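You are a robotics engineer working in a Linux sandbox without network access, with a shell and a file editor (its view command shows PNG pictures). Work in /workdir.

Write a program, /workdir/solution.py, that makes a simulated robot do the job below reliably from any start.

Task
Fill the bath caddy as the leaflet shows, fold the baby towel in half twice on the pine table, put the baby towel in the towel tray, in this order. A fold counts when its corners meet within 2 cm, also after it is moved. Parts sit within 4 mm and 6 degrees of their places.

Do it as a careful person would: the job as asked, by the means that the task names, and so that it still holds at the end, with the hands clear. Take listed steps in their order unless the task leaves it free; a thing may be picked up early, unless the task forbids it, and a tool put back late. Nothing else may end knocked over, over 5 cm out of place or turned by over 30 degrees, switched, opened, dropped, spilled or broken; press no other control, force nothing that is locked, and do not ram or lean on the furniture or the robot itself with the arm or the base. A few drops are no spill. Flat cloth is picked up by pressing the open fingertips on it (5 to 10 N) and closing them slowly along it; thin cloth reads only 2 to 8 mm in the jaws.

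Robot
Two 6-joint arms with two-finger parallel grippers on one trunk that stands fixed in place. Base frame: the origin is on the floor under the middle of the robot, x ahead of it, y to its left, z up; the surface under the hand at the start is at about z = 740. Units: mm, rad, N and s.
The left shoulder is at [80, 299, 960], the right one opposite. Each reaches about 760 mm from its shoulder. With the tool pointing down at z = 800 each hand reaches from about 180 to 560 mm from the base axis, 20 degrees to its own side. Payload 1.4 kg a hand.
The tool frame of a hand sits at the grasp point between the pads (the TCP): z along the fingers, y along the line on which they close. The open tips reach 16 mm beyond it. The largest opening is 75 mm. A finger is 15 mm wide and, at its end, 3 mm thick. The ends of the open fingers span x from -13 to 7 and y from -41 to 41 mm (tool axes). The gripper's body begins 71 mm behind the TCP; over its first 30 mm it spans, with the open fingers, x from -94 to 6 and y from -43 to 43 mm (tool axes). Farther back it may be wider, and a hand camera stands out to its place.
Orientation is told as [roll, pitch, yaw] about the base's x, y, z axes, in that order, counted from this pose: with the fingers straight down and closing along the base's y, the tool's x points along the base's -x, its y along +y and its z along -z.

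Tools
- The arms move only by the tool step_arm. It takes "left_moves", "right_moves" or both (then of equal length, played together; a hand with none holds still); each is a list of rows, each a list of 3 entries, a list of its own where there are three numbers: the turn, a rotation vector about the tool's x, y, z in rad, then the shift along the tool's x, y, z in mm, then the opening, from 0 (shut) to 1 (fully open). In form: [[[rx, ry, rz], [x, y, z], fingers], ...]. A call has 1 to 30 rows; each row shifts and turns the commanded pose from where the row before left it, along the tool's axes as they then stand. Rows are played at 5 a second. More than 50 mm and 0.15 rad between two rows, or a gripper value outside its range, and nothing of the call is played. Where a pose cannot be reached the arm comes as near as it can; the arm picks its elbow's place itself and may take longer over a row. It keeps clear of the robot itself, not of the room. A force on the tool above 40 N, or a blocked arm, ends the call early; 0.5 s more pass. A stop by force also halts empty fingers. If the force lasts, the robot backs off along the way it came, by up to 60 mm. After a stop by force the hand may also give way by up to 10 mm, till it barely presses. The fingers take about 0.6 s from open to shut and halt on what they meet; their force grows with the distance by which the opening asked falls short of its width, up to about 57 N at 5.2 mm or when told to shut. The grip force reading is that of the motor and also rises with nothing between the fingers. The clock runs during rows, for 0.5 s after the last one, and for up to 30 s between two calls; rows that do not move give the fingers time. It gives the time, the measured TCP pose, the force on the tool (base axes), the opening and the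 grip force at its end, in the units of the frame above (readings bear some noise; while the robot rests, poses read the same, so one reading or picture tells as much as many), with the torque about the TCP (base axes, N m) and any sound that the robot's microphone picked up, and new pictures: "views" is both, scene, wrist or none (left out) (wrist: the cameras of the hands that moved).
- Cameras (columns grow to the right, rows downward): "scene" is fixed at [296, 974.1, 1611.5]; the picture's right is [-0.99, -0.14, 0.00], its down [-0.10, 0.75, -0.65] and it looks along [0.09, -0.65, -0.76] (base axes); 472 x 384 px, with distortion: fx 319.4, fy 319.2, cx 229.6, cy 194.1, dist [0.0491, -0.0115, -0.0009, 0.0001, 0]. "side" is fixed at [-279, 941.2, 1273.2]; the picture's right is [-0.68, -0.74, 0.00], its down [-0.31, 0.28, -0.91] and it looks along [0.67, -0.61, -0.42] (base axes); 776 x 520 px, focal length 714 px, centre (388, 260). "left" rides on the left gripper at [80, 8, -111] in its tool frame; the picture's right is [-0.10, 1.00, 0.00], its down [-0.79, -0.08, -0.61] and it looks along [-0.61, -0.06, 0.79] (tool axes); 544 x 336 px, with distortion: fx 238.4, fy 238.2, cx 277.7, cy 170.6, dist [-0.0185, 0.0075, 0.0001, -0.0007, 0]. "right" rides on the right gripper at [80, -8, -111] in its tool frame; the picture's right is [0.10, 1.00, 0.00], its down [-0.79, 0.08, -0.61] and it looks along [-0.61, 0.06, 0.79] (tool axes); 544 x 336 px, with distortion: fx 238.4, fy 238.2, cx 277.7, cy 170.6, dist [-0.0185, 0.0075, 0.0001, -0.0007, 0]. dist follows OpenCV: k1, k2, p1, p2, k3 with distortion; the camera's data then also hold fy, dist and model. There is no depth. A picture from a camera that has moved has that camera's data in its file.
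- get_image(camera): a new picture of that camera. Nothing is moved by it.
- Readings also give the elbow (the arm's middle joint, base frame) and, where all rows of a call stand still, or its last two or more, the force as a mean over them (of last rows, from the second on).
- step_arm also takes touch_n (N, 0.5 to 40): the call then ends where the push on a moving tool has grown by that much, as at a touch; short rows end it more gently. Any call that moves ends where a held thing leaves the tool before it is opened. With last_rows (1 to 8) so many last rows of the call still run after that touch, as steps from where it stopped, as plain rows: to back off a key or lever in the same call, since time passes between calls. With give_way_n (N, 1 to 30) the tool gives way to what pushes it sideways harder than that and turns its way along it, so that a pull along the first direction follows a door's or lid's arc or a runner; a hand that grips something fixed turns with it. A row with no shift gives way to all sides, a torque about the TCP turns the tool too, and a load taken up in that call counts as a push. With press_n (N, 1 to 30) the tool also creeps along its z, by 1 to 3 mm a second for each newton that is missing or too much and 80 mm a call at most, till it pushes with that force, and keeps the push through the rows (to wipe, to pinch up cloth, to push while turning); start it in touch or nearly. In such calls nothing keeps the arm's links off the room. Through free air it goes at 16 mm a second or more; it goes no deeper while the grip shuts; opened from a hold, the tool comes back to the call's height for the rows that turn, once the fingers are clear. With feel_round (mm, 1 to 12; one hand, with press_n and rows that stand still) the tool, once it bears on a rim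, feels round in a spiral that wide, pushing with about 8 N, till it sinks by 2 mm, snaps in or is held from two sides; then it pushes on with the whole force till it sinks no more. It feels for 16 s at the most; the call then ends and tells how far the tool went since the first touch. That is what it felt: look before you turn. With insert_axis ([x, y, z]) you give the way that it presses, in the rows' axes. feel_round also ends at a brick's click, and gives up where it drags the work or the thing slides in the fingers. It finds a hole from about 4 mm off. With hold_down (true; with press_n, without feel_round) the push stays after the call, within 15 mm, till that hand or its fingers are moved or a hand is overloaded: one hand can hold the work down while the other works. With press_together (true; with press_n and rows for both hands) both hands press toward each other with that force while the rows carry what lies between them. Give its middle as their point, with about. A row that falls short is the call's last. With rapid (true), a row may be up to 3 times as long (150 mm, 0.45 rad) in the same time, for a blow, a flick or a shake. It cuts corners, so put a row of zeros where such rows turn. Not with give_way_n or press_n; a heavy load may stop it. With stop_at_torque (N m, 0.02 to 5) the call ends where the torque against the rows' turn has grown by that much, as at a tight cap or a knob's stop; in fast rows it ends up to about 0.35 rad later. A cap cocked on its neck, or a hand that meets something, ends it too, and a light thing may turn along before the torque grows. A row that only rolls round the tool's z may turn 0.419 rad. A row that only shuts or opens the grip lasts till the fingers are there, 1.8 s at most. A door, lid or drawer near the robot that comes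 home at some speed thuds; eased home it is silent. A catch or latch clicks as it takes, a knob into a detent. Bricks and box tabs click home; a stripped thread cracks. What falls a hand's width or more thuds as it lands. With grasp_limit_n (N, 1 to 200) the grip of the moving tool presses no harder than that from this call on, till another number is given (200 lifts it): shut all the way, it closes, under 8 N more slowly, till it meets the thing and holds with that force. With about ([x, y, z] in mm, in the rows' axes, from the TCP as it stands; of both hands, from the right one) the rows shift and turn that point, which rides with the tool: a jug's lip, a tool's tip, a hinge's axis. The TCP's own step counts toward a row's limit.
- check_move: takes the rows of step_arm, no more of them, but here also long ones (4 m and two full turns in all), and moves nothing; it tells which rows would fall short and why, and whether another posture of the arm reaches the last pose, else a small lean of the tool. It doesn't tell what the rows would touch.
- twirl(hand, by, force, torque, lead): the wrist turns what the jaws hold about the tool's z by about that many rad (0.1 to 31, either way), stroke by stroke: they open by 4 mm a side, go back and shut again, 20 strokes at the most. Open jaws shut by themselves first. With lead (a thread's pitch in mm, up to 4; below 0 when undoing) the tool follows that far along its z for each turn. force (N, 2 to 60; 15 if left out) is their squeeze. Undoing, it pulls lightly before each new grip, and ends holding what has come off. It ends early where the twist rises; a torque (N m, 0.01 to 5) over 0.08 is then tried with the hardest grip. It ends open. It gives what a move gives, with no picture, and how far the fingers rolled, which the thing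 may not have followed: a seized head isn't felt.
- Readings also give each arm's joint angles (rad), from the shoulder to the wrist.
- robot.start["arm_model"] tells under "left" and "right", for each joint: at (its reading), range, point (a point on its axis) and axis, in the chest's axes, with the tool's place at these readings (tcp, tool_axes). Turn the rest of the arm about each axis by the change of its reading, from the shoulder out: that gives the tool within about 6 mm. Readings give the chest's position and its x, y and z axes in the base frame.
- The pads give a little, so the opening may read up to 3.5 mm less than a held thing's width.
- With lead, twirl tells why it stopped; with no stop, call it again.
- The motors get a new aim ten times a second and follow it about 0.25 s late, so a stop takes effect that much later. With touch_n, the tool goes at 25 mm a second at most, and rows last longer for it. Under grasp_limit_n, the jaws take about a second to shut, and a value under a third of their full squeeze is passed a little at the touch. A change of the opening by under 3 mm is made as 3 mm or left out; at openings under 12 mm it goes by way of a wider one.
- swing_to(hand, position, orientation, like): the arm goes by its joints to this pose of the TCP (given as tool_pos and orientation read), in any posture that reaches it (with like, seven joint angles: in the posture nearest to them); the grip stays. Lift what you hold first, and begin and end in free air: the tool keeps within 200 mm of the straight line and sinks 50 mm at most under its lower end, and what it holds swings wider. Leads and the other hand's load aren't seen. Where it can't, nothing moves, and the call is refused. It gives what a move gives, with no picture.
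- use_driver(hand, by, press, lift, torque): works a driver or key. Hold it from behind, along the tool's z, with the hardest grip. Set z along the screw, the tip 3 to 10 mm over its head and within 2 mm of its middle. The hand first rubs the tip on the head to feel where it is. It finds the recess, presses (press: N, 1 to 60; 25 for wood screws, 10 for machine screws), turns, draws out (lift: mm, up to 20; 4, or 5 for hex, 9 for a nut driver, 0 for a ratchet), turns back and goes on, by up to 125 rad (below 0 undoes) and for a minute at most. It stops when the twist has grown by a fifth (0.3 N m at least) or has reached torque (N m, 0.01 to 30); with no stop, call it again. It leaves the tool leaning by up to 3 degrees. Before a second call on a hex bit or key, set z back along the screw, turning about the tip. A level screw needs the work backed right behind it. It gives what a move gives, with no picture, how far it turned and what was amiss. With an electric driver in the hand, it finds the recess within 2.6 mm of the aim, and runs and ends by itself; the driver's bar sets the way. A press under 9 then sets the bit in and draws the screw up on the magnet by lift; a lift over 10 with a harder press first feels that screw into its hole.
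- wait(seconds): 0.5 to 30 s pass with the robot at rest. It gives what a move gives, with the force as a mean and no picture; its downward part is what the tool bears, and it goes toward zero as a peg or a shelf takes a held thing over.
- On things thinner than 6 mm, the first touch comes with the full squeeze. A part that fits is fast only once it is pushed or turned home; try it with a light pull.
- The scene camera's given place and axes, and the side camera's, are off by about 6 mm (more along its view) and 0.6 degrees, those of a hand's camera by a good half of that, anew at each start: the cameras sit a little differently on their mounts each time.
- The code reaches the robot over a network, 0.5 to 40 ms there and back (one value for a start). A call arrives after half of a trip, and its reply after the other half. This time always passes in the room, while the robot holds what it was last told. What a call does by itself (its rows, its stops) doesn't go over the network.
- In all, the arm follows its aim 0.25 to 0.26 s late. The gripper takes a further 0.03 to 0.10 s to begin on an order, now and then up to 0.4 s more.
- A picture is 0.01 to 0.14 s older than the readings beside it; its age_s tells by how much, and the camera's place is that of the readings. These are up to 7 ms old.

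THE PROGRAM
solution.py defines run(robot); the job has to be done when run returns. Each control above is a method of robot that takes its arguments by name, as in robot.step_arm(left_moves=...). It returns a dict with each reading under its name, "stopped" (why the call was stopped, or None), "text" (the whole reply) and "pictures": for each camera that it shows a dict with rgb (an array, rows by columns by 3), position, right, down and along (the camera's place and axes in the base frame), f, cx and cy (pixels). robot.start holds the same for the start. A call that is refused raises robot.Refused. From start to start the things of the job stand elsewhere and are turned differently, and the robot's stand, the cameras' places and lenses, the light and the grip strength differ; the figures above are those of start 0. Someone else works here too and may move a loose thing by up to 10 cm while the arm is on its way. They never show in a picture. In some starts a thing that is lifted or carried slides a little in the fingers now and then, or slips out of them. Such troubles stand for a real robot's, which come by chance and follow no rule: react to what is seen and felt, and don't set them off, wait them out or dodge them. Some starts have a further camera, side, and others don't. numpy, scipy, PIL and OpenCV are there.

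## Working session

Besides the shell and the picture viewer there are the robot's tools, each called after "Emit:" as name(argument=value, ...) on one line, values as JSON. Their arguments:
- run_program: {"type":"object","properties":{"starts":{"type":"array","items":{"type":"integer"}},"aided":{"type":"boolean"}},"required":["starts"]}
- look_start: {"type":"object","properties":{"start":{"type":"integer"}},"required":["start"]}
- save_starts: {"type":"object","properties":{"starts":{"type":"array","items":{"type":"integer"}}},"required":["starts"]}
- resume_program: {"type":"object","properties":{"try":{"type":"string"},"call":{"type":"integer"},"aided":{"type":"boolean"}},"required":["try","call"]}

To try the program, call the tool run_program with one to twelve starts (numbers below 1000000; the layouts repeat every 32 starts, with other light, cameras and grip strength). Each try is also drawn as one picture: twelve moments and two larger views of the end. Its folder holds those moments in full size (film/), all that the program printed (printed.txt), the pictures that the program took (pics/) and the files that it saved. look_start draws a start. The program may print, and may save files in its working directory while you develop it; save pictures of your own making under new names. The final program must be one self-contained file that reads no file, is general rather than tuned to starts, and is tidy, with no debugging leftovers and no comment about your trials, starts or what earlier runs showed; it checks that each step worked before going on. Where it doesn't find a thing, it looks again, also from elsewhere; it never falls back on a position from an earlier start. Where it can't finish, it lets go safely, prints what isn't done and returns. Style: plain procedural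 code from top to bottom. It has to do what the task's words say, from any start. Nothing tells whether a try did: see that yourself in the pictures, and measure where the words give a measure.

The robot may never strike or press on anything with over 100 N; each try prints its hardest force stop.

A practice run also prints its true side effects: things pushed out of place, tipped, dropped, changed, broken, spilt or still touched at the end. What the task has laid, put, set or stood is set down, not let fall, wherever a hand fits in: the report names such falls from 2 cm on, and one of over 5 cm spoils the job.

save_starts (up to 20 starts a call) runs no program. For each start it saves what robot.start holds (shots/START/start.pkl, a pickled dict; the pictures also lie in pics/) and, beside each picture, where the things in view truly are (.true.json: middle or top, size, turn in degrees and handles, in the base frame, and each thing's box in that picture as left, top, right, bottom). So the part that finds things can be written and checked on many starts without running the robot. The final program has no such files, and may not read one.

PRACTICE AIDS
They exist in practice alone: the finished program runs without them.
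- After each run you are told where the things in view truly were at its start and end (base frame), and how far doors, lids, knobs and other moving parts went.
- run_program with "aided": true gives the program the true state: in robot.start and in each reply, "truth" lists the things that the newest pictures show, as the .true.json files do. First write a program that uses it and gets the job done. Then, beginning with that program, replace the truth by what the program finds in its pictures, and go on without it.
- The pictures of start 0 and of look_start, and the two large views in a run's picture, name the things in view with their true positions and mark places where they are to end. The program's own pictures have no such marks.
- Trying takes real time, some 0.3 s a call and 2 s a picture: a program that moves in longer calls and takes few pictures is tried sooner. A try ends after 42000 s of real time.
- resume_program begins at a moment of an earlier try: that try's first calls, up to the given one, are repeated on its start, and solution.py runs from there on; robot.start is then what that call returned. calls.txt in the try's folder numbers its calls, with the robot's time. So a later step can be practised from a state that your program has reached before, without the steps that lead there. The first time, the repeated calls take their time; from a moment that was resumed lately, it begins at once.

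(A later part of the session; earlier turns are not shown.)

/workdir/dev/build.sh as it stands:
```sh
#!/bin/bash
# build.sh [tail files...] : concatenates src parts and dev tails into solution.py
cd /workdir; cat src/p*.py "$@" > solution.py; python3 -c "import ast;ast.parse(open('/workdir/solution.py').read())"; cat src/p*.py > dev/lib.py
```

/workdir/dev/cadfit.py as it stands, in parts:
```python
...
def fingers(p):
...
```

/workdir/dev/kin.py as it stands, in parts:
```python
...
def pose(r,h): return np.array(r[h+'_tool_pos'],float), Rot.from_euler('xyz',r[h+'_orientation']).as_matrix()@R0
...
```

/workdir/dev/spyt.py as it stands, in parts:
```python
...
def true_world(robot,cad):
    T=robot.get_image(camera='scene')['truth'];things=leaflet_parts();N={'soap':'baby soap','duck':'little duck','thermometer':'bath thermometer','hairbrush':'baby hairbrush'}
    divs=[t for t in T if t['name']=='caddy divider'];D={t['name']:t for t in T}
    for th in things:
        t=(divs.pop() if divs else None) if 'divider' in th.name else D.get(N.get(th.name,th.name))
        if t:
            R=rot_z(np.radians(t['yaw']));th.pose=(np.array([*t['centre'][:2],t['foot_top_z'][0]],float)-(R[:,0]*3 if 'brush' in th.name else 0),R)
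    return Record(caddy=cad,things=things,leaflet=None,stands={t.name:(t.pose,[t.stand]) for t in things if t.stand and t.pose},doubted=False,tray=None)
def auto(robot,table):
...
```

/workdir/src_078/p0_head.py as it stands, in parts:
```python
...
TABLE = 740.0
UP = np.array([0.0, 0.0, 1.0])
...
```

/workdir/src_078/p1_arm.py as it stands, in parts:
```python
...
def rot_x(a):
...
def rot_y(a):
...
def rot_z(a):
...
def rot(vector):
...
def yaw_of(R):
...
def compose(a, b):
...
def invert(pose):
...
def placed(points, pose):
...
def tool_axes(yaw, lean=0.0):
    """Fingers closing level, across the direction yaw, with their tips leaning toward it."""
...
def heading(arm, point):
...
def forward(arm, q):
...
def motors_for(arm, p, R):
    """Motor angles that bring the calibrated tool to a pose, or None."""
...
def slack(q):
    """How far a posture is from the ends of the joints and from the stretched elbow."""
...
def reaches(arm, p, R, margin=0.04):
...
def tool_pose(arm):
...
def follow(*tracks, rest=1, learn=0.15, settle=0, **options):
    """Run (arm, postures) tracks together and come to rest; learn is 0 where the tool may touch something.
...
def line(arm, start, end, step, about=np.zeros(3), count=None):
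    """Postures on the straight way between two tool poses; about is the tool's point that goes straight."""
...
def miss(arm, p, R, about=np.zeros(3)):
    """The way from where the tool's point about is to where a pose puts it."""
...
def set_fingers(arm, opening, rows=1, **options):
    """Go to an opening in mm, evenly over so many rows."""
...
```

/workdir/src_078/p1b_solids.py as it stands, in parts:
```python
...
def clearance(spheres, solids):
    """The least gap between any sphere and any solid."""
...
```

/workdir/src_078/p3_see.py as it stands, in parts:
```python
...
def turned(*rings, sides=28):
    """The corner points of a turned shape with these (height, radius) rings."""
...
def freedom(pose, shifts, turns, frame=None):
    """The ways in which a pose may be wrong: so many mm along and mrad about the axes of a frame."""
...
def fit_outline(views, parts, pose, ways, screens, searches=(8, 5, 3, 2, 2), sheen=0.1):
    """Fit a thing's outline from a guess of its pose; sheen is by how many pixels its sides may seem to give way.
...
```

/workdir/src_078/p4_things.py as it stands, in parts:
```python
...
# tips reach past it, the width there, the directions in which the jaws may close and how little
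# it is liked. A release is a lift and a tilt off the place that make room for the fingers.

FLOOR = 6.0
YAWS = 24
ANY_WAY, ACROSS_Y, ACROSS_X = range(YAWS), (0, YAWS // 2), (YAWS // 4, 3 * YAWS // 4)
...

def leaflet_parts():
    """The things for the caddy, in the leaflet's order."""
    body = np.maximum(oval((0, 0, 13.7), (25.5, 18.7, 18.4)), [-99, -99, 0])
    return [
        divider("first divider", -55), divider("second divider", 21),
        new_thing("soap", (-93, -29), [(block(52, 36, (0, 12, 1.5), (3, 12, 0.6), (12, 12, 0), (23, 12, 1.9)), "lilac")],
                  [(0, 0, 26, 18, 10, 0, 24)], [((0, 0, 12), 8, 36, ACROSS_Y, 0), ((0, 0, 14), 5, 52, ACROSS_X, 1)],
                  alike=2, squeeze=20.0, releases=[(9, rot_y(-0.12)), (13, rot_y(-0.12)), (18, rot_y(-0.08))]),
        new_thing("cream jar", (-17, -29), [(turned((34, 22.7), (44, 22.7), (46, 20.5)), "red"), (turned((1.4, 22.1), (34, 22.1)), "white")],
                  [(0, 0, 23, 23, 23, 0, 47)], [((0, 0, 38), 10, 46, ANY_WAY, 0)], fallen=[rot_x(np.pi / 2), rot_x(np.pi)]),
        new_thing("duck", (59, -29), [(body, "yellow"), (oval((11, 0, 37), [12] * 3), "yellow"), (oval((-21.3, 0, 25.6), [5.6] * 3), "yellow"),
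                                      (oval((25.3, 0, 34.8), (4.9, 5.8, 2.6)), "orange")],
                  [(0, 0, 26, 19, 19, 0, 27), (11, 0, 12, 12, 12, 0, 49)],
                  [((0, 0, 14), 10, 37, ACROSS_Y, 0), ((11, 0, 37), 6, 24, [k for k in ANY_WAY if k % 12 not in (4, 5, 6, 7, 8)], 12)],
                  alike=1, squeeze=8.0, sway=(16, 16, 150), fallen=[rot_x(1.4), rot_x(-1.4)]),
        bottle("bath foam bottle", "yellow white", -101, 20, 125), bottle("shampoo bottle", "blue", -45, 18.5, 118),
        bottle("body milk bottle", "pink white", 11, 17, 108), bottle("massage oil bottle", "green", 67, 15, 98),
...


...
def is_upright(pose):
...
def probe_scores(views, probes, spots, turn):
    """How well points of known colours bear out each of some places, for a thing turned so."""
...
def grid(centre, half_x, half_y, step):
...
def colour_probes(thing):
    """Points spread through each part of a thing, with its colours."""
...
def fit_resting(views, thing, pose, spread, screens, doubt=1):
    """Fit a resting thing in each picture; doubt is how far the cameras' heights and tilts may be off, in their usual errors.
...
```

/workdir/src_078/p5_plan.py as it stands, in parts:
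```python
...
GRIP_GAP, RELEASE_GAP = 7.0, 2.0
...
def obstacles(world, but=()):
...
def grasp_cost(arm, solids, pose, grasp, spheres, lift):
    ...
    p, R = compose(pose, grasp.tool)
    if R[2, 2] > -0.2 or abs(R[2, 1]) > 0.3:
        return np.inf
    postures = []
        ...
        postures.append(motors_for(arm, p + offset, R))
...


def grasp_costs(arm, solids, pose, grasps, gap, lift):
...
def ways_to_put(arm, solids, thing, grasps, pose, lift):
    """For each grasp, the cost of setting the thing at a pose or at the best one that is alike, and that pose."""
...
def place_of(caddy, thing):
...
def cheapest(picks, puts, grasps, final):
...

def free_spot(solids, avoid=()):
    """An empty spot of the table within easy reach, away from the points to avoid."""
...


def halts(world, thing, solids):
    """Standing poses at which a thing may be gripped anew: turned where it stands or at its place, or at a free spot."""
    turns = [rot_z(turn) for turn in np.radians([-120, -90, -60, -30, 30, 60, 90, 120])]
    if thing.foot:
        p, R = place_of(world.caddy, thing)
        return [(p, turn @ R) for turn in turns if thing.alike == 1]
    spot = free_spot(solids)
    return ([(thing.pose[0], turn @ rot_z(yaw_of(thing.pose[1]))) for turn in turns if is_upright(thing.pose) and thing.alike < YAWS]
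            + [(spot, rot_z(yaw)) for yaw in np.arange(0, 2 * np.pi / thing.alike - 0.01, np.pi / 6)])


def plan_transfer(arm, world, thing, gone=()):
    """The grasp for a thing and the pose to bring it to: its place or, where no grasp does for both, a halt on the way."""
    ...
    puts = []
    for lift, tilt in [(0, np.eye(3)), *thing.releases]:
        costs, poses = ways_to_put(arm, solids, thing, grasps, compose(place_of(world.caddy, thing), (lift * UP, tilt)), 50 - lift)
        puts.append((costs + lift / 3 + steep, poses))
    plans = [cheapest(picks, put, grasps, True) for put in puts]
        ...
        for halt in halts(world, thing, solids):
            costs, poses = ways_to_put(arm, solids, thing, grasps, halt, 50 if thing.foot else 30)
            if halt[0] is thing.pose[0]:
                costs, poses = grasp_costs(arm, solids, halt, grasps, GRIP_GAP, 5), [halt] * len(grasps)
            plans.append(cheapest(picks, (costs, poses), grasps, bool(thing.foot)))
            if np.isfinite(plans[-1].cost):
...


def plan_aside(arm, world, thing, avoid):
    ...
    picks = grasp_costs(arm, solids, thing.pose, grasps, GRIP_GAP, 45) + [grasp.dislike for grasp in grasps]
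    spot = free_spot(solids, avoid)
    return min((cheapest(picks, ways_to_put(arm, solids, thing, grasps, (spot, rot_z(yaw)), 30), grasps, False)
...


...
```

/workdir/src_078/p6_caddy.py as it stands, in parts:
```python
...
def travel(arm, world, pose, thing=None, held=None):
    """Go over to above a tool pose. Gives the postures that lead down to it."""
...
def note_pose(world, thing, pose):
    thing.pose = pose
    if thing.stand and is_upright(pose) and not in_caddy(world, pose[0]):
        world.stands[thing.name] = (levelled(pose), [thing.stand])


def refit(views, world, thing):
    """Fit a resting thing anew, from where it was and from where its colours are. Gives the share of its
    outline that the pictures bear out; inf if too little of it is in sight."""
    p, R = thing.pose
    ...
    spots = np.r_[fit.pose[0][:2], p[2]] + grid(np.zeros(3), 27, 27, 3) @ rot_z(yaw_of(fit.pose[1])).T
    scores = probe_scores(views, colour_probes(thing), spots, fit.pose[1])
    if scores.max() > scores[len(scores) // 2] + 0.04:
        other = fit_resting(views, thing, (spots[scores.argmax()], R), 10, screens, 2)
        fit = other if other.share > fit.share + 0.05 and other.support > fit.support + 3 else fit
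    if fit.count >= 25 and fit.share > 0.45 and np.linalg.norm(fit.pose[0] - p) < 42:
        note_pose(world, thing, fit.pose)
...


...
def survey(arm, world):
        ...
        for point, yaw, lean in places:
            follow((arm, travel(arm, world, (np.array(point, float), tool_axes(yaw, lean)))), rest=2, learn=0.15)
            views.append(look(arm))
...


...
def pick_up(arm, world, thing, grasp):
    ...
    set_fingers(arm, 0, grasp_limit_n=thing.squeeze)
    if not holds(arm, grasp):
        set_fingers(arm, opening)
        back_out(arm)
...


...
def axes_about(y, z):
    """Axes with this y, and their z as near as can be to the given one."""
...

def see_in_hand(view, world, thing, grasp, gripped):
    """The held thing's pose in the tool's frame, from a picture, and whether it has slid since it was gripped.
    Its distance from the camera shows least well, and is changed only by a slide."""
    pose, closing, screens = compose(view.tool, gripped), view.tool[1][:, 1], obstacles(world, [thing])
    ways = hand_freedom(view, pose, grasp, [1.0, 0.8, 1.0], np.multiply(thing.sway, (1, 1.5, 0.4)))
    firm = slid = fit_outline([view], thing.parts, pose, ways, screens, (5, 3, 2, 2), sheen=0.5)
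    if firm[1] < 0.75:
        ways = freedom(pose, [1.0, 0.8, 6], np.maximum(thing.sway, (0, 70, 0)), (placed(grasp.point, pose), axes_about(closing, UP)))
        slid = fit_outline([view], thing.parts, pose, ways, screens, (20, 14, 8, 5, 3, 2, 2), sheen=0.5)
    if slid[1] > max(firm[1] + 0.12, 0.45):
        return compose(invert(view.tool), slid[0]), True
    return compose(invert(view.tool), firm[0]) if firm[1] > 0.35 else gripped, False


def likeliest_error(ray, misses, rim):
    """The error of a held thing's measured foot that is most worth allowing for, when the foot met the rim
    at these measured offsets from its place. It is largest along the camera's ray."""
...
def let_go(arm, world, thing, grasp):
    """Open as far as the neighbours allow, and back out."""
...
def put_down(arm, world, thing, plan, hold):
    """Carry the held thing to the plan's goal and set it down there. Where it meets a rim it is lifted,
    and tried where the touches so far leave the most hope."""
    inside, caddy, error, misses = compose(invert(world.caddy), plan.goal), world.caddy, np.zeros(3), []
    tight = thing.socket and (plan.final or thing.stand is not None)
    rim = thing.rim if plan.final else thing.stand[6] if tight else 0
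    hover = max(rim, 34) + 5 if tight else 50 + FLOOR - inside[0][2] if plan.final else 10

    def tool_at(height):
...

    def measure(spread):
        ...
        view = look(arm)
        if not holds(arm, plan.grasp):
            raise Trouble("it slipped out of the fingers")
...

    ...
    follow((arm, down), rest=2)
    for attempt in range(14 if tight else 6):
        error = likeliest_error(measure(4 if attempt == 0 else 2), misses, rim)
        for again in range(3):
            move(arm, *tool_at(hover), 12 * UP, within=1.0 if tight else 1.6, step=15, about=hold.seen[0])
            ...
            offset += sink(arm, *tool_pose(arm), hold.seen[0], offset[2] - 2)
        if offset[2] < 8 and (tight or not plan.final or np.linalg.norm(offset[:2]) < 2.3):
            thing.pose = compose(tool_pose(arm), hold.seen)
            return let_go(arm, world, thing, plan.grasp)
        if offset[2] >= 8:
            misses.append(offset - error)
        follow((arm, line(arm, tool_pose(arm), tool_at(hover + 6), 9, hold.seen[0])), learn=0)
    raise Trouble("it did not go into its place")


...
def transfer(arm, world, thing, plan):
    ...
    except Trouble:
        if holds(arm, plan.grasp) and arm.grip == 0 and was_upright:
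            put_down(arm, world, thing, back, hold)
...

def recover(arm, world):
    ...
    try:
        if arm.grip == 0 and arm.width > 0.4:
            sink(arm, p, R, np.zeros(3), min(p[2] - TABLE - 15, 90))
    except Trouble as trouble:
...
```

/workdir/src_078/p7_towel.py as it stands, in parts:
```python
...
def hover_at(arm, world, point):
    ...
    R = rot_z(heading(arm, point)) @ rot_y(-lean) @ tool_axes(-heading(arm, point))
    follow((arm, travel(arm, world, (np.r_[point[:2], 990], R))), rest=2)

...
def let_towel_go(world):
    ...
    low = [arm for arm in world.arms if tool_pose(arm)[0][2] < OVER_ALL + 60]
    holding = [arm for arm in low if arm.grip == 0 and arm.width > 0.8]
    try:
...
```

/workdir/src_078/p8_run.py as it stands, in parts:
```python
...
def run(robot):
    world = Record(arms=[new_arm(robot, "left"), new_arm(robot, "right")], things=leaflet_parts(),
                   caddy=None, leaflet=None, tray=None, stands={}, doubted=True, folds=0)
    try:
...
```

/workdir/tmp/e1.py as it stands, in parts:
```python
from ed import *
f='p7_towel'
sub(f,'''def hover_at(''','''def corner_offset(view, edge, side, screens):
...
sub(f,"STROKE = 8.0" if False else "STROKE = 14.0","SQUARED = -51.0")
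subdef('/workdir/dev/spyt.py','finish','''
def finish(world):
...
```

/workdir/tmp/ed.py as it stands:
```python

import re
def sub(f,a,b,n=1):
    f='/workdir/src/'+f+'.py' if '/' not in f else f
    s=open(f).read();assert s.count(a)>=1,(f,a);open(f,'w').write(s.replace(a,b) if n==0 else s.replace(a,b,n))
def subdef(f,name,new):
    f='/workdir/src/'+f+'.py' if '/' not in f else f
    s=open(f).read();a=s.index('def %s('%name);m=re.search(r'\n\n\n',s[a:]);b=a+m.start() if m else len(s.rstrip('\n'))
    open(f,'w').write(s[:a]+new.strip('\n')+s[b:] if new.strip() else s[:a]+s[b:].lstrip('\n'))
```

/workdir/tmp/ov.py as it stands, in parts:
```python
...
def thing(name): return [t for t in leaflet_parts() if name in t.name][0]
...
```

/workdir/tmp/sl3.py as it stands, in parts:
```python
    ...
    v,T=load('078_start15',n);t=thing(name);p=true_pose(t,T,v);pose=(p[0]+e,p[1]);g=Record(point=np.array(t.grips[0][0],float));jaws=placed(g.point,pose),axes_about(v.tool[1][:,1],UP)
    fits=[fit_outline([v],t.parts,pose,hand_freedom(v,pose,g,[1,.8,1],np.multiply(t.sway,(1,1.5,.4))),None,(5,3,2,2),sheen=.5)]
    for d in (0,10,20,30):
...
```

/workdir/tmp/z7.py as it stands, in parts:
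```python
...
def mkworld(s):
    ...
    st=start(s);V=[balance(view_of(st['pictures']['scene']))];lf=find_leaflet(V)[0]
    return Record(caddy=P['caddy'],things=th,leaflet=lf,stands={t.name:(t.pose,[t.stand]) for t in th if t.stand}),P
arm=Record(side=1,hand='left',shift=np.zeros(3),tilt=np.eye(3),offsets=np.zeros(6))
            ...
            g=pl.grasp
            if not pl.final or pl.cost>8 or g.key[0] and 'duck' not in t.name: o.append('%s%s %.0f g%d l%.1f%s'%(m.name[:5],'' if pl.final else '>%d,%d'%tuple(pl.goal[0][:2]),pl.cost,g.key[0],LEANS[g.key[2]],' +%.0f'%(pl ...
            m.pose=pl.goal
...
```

View /workdir/tmp/a.png

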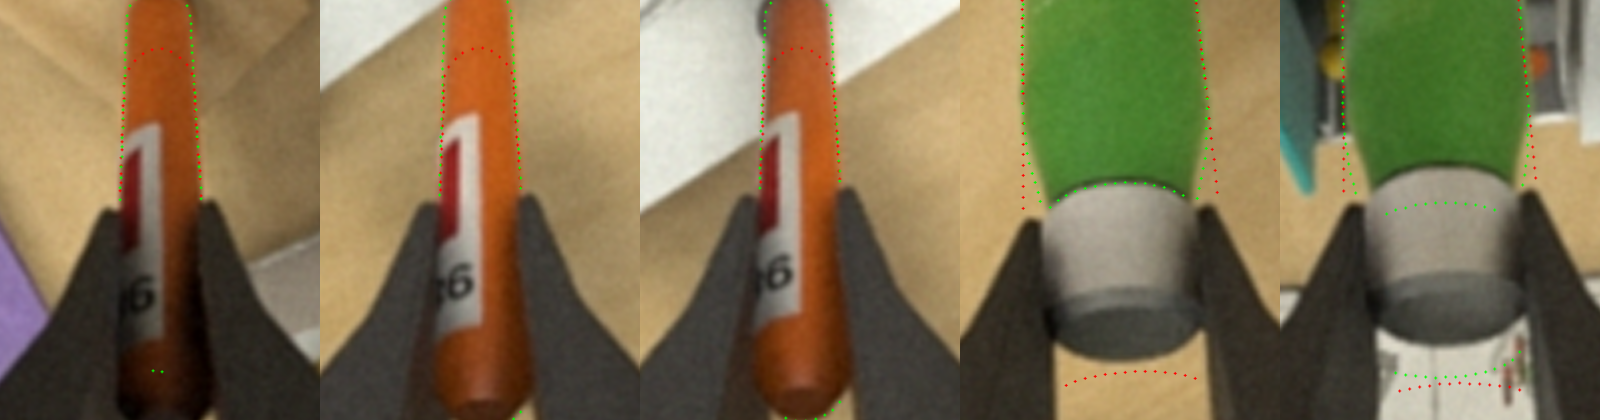

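```bash
cd /workdir/tmp && python3 - <<'E'
from ed import *
# ---- slides
subdef('p6_caddy','hand_freedom','''
def jaws_frame(view, grasp):
    """The point between the jaws at which a thing is held, with y along the closing line and z upward."""
    return placed(placed(grasp.point, invert(grasp.tool)), view.tool), axes_about(view.tool[1][:, 1], UP)


def hand_freedom(view, pose, grasp, shifts, turns):
    """How a held thing's pose may be wrong: across the jaws, between them and away from the camera,
    and turned about the gripped point sideways, about the closing line and about the upright."""
    point, axes = jaws_frame(view, grasp)
    return np.hstack([freedom(pose, shifts, [], (point, axes_about(axes[:, 1], pose[0] - view.p))), freedom(pose, [], turns, (point, axes))])
''')
subdef('p6_caddy','see_in_hand','''
def see_in_hand(view, world, thing, grasp, gripped):
    """The held thing's pose in the tool's frame, from a picture, and whether it has slid since it was gripped.
    Its distance from the camera shows least well, and is changed only by a slide."""
    (p, R), screens, slides = compose(view.tool, gripped), obstacles(world, [thing]), []
    ways = hand_freedom(view, (p, R), grasp, [1.0, 0.8, 1.0], np.multiply(thing.sway, (1, 1.5, 0.4)))
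    firm, share, _ = fit_outline([view], thing.parts, (p, R), ways, screens, (5, 3, 2, 2), sheen=0.5)
    for drop in range(-10, 31 if share < 0.78 else -10, 10):
        ways = freedom((p - drop * UP, R), [1.0, 0.8, 6], np.maximum(thing.sway, (0, 70, 0)), jaws_frame(view, grasp))
        fit = fit_outline([view], thing.parts, (p - drop * UP, R), ways, screens, (12, 8, 5, 3, 2, 2), sheen=0.5)
        slides.append((fit[1] * min(fit[2] / 30, 1) - 0.002 * abs(drop), fit[0]))
    worth, slid = max(slides, key=lambda slide: slide[0], default=(0, None))
    if worth > max(share + 0.11, 0.45):
        return compose(invert(view.tool), slid), True
    return compose(invert(view.tool), firm) if share > 0.35 else gripped, False
''')
subdef('p6_caddy','holds','''
def holds(arm):
    return arm.grip == 0 and arm.width > 0.4
''')
sub('p6_caddy',"    if not holds(arm, grasp):\n        set_fingers(arm, opening)","    if not holds(arm) or not -7 < arm.width - grasp.width < 5:\n        set_fingers(arm, max(opening, min(arm.width + 6, 75)))")
sub('p6_caddy',"if not holds(arm, plan.grasp):","if not holds(arm):")
sub('p6_caddy',"if holds(arm, plan.grasp) and arm.grip == 0 and was_upright:","if holds(arm) and was_upright:")
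sub('p6_caddy',"        if arm.grip == 0 and arm.width > 0.4:\n","        if holds(arm):\n")
sub('p7_towel',"holding = [arm for arm in low if arm.grip == 0 and arm.width > 0.8]","holding = [arm for arm in low if holds(arm)]")
# ---- put_down
sub('p6_caddy','''    and tried where the touches so far leave the most hope."""''','''    and tried where the touches so far leave the most hope. What has no hole to guide it is measured before it is let go."""''')
sub('p6_caddy',"tight = thing.socket and (plan.final or thing.stand is not None)","tight = thing.socket and (plan.final or thing.stand is not None and is_upright(plan.goal))")
sub('p6_caddy',"50 + FLOOR - inside[0][2] if plan.final","50 + FLOOR - placed(thing.points, inside)[:, 2].min() if plan.final")
sub('p6_caddy','''    for attempt in range(14 if tight else 6):
        error = likeliest_error(measure(4 if attempt == 0 else 2), misses, rim)
''','''    ray = measure(4)
    for attempt in range(14 if tight else 6):
        error = likeliest_error(ray, misses, rim)
''')
sub('p6_caddy','''        if offset[2] < 8 and (tight or not plan.final or np.linalg.norm(offset[:2]) < 2.3):
            thing.pose = compose(tool_pose(arm), hold.seen)
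            return let_go(arm, world, thing, plan.grasp)
        if offset[2] >= 8:
            misses.append(offset - error)
        follow((arm, line(arm, tool_pose(arm), tool_at(hover + 6), 9, hold.seen[0])), learn=0)
''','''        landed = there = offset[2] < 8 or tight and sum(way[2] < rim - 9 for way in [offset, *misses]) > 1 and offset[2] < rim - 9
        if landed and plan.final and not tight:
            error, misses[:] = np.zeros(3), []
            measure(2)
            there = np.linalg.norm(miss(arm, *tool_at(0), hold.seen[0])[:2]) < 2.2 + 0.25 * attempt
        if there:
            thing.pose = compose(tool_pose(arm), hold.seen)
            return let_go(arm, world, thing, plan.grasp)
        follow((arm, line(arm, tool_pose(arm), tool_at(hover + 6), 9, hold.seen[0])), learn=0)
        if not landed:
            misses.append(offset - error)
            ray = measure(2)
''')
# ---- refit with other turns
sub('p6_caddy','''        fit = other if other.share > fit.share + 0.05 and other.support > fit.support + 3 else fit
''','''        guesses.append((spots[scores.argmax()], R))
    if thing.alike < YAWS and not thing.socket and fit.share < 0.8 and fit.count >= 25:
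        guesses += [(spots[scores.argmax()], rot_z(k * np.pi / 4) @ R) for k in range(1, 8 // thing.alike)]
    other = max((fit_resting(views, thing, guess, 10, screens, 2) for guess in guesses), key=lambda other: other.support, default=fit)
    fit = other if other.share > fit.share + 0.05 and other.support > fit.support + 3 else fit
''')
sub('p6_caddy','''        other = fit_resting(views, thing, (spots[scores.argmax()], R), 10, screens, 2)
''','')
sub('p6_caddy',"    scores = probe_scores(views, colour_probes(thing), spots, fit.pose[1])\n","    scores, guesses = probe_scores(views, colour_probes(thing), spots, fit.pose[1]), []\n")
sub('p6_caddy','''"""Fit a resting thing anew, from where it was and from where its colours are. Gives the share of its
    outline that''','''"""Fit a resting thing anew: as it was, where its colours are, and turned. Gives the share of its
    outline that''')
# ---- reach
subdef('p5_plan','raised','''
def leanings(arm, p, R):
    """A tool's axes, leaning more and more outward or inward."""
    return [rot(-lean * rot_z(heading(arm, p))[:, 1]) @ R for lean in sorted(np.arange(-0.72, 0.91, 0.04), key=abs)]


def lifted(arm, pose, height):
    """A pose above another, leaning as far as the arm needs for that."""
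    p = np.asarray(pose[0], float) + height * UP
    return p, next((R for R in leanings(arm, p, pose[1]) if reaches(arm, p, R, 0.03)), pose[1])


def raised(arm, q, spheres, height):
    """A posture above the given one in which the spheres are over a height, leaning as far as that takes."""
    p, R = forward(arm, q + arm.offsets)
    for leaned in leanings(arm, p, R):
        rise = max(height - p[2] - ((spheres[:, :3] @ leaned[2]) - spheres[:, 3]).min(), 0)
        above = motors_for(arm, p + rise * UP, leaned)
        if slack(above) > 0.02:
            return above
    return q
''')
sub('p5_plan',"    return [rot(-lean * rot_z(heading(arm, p))[:, 1]) @ R for lean in sorted(np.arange(-0.72, 0.91, 0.04), key=abs)]","    return (rot(-lean * rot_z(heading(arm, p))[:, 1]) @ R for lean in sorted(0.04 * np.arange(-18, 23), key=abs))")
subdef('p7_towel','lifted','')
sub('p6_caddy',"travel(arm, world, (np.array(point, float), tool_axes(yaw, lean)))","travel(arm, world, lifted(arm, (point, tool_axes(yaw, lean)), 0))")
sub('p7_towel',"travel(arm, world, (np.r_[point[:2], 990], R))","travel(arm, world, lifted(arm, (np.r_[point[:2], TABLE], R), 250))")
# ---- releases
sub('p4_things',"# it is liked. A release is a lift and a tilt off the place that make room for the fingers.","# it is liked. A release is a pose off the place that makes room for the hand, and how little it is liked.")
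sub('p4_things','''[((0, 0, 12), 8, 36, ACROSS_Y, 0), ((0, 0, 14), 5, 52, ACROSS_X, 1)],
                  alike=2, squeeze=20.0, releases=[(9, rot_y(-0.12)), (13, rot_y(-0.12)), (18, rot_y(-0.08))]),''','''[((0, 0, 12), 8, 36, ACROSS_Y, 0), ((0, 0, 16), 5, 36, ACROSS_Y, 2), ((0, 0, 14), 5, 52, ACROSS_X, 1)],
                  alike=2, squeeze=20.0, releases=[on_edge(16.5, roll) for roll in (-0.45, -0.3, -0.15, 0.15, 0.3, 0.45)]
                  + [((lift * UP, rot_y(-0.11)), lift ** 2 / 18) for lift in (9, 13, 17)]),''')
sub('p4_things','''def leaflet_parts():''','''def on_edge(half_width, roll):
    """The release of a thing that stands on one long edge of its foot."""
    edge = np.array([0, -half_width * np.sign(roll), 0])
    return (edge - rot_x(roll) @ edge, rot_x(roll)), 1 + 20 * roll ** 2


def leaflet_parts():''')
sub('p5_plan',"abs(R[2, 1]) > 0.3","abs(R[2, 1]) > 0.3 + 0.15 * (pose[1][2, 2] > 0.8)")
subdef('p5_plan','free_spot','''
def free_spot(world, solids, avoid=()):
    """An empty spot of the table within easy reach, away from the points to avoid.
    The table is known to reach as far as things have stood on it."""
    def worth(spot):
        gap = clearance(np.array([[*spot + 20 * UP, 0]]), solids)
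        return (min([gap, 90, *(np.linalg.norm(spot - point) - 130 for point in avoid)]) - 4 * max(50 - gap, 0)
                - 0.1 * np.linalg.norm(spot[:2] - [350, 350]))
    near, left = min([340, *(p[0] + 25 for p in world.stood)]), max([745, *(p[1] - 25 for p in world.stood)])
    return max((spot for spot in grid(np.array([400, 565, TABLE]), 150, 240, 15) if spot[0] >= near and spot[1] <= left), key=worth)
''')
sub('p6_caddy',"    thing.pose = pose\n    if thing.stand","    thing.pose = pose\n    world.stood.append(pose[0])\n    if thing.stand")
sub('p8_run',"stands={}, doubted","stands={}, stood=[], doubted")
subdef('p5_plan','halts','''
def halts(world, thing, solids):
    """Poses at which a thing may be gripped anew: turned where it stands or at its place, or at a free spot."""
    (p, R), place, spot = thing.pose, place_of(world.caddy, thing), free_spot(world, solids)
    turns = [rot_z(turn) for turn in np.radians([-120, -90, -60, -30, 30, 60, 90, 120])]
    middle = np.r_[placed(thing.points.mean(0), thing.pose)[:2], TABLE]
    lying = [compose((spot, rot_z(yaw)), (p - middle, R)) for yaw in np.radians(range(0, 360, 30)) if not is_upright(thing.pose)]
    if thing.foot:
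        return lying + [(place[0], turn @ place[1]) for turn in turns if thing.alike == 1]
    return (lying + [(p, turn @ rot_z(yaw_of(R))) for turn in turns if is_upright(thing.pose) and thing.alike < YAWS]
            + [(spot, rot_z(yaw)) for yaw in np.arange(0, 2 * np.pi / thing.alike - 0.01, np.pi / 6)])
''')
sub('p5_plan','''    for lift, tilt in [(0, np.eye(3)), *thing.releases]:
        costs, poses = ways_to_put(arm, solids, thing, grasps, compose(place_of(world.caddy, thing), (lift * UP, tilt)), 50 - lift)
        puts.append((costs + lift / 3 + steep, poses))''','''    for off, dislike in [((np.zeros(3), np.eye(3)), 0), *thing.releases]:
        costs, poses = ways_to_put(arm, solids, thing, grasps, compose(place_of(world.caddy, thing), off), 56 - placed(thing.points, off)[:, 2].min())
        puts.append((costs + dislike + steep, poses))''')
sub('p5_plan','''            costs, poses = ways_to_put(arm, solids, thing, grasps, halt, 50 if thing.foot else 30)
            if halt[0] is thing.pose[0]:
                costs, poses = grasp_costs(arm, solids, halt, grasps, GRIP_GAP, 5), [halt] * len(grasps)
            plans.append(cheapest(picks, (costs, poses), grasps, bool(thing.foot)))''','''            if halt[0] is thing.pose[0] or not is_upright(halt):
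                put = grasp_costs(arm, solids, halt, grasps, GRIP_GAP, 5 if is_upright(halt) else 56), [halt] * len(grasps)
            else:
                put = ways_to_put(arm, solids, thing, grasps, halt, 56)
            plans.append(cheapest(picks, put, grasps, thing.foot > 0 and is_upright(halt)))''')
sub('p5_plan',"spot = free_spot(solids, avoid)","spot = free_spot(world, solids, avoid)")
sub('/workdir/tmp/z7.py',"leaflet=lf,","leaflet=lf,stood=[t.pose[0] for t in th],")
sub('/workdir/tmp/z7.py',"' +%.0f'%(pl.goal[0][2]-744) if pl.final and pl.goal[0][2]>745 else ''","' +%.0f r%.2f'%(pl.goal[0][2]-746,pl.goal[1][2,1]) if pl.final and pl.goal[0][2]>747 else ''")
sub('/workdir/tmp/z7.py',"if not pl.final or pl.cost>8 or","if not pl.final or pl.cost>8 or pl.goal[0][2]>747 or")
sub('/workdir/dev/spyt.py',"doubted=False,tray=None","doubted=False,tray=None,stood=[]")
E
cd .. && dev/build.sh && cd tmp && (python3 z7.py $(seq 0 2 31) > z0.txt & python3 z7.py $(seq 1 2 31) > z1.txt; wait; cat z0.txt z1.txt | sort -n)
```

```text
1 7s duck 13 g1 l0.1
2 8s soap 4 g1 l0.5
3 7s soap 3 g1 l0.0
4 7s soap 14 g1 l-0.1
5 8s bath  1 g1 l0.7
6 8s bath  2 g1 l0.7|hairb 10 g0 l-0.2
7 8s soap 15 g1 l0.6|bath  2 g1 l0.7
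8 12s body >340,355 0 g0 l0.2|soap 9 g1 l0.6 +2 r0.15|cream>445,415 23 g0 l1.0|bath  3 g1 l0.9|shamp 4 g1 l1.1
9 9s duck 11 g0 l-0.1|hairb 10 g0 l-0.1
10 9s cream>370,520 13 g0 l1.0|duck 12 g0 l0.4|bath  3 g1 l1.0
11 9s bath >385,715 1 g0 l0.4|soap 8 g1 l0.5 +2 r-0.15|duck 11 g0 l0.2|bath  2 g1 l0.7
12 8s bath  2 g1 l0.9|hairb 12 g0 l-0.3
13 30s duck>280,490 26 g1 l0.9
14 8s duck 8 g0 l-0.1
15 15s body >550,520 1 g0 l0.4|soap>280,535 12 g2 l0.7|duck 14 g1 l-0.1|bath  1 g1 l0.7|hairb 9 g0 l0.0
16 8s duck 12 g1 l-0.1|shamp 4 g1 l1.1
17 9s hairb 11 g0 l-0.2
18 8s duck 12 g1 l0.0|bath  4 g1 l1.2|hairb 9 g0 l-0.3
19 6s soap 14 g0 l0.8 +9 r0.00|bath  2 g1 l0.9
20 20s soap>445,550 13 g2 l0.7|duck>355,355 11 g0 l0.0
22 20s soap>325,520 14 g2 l0.6|duck>355,370 12 g0 l-0.1|hairb 16 g0 l-0.3
23 15s shamp>280,745 1 g0 l0.5|soap>445,550 13 g2 l0.7
25 8s soap 9 g0 l0.7 +9 r-0.00
26 8s duck 12 g0 l-0.1
27 8s soap 5 g1 l0.5|duck 12 g1 l-0.1
30 6s bath  5 g1 l1.2
31 16s soap 22 g2 l0.6 +13 r-0.00|bath  12 g1 l1.2
```

```bash
cd /workdir; ls; wc -l src/*
```

```text
dev
pics
runs
shots
solution.py
src
src_049
src_050
src_051
src_053
src_057
src_070
src_075
src_077
src_078
start0
tmp
    21 src/p0_head.py
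   343 src/p1_arm.py
    29 src/p1b_solids.py
   270 src/p2_cam.py
   164 src/p3_see.py
   158 src/p4_things.py
   227 src/p5_plan.py
   437 src/p6_caddy.py
   490 src/p7_towel.py
    36 src/p8_run.py
  2175 total
```

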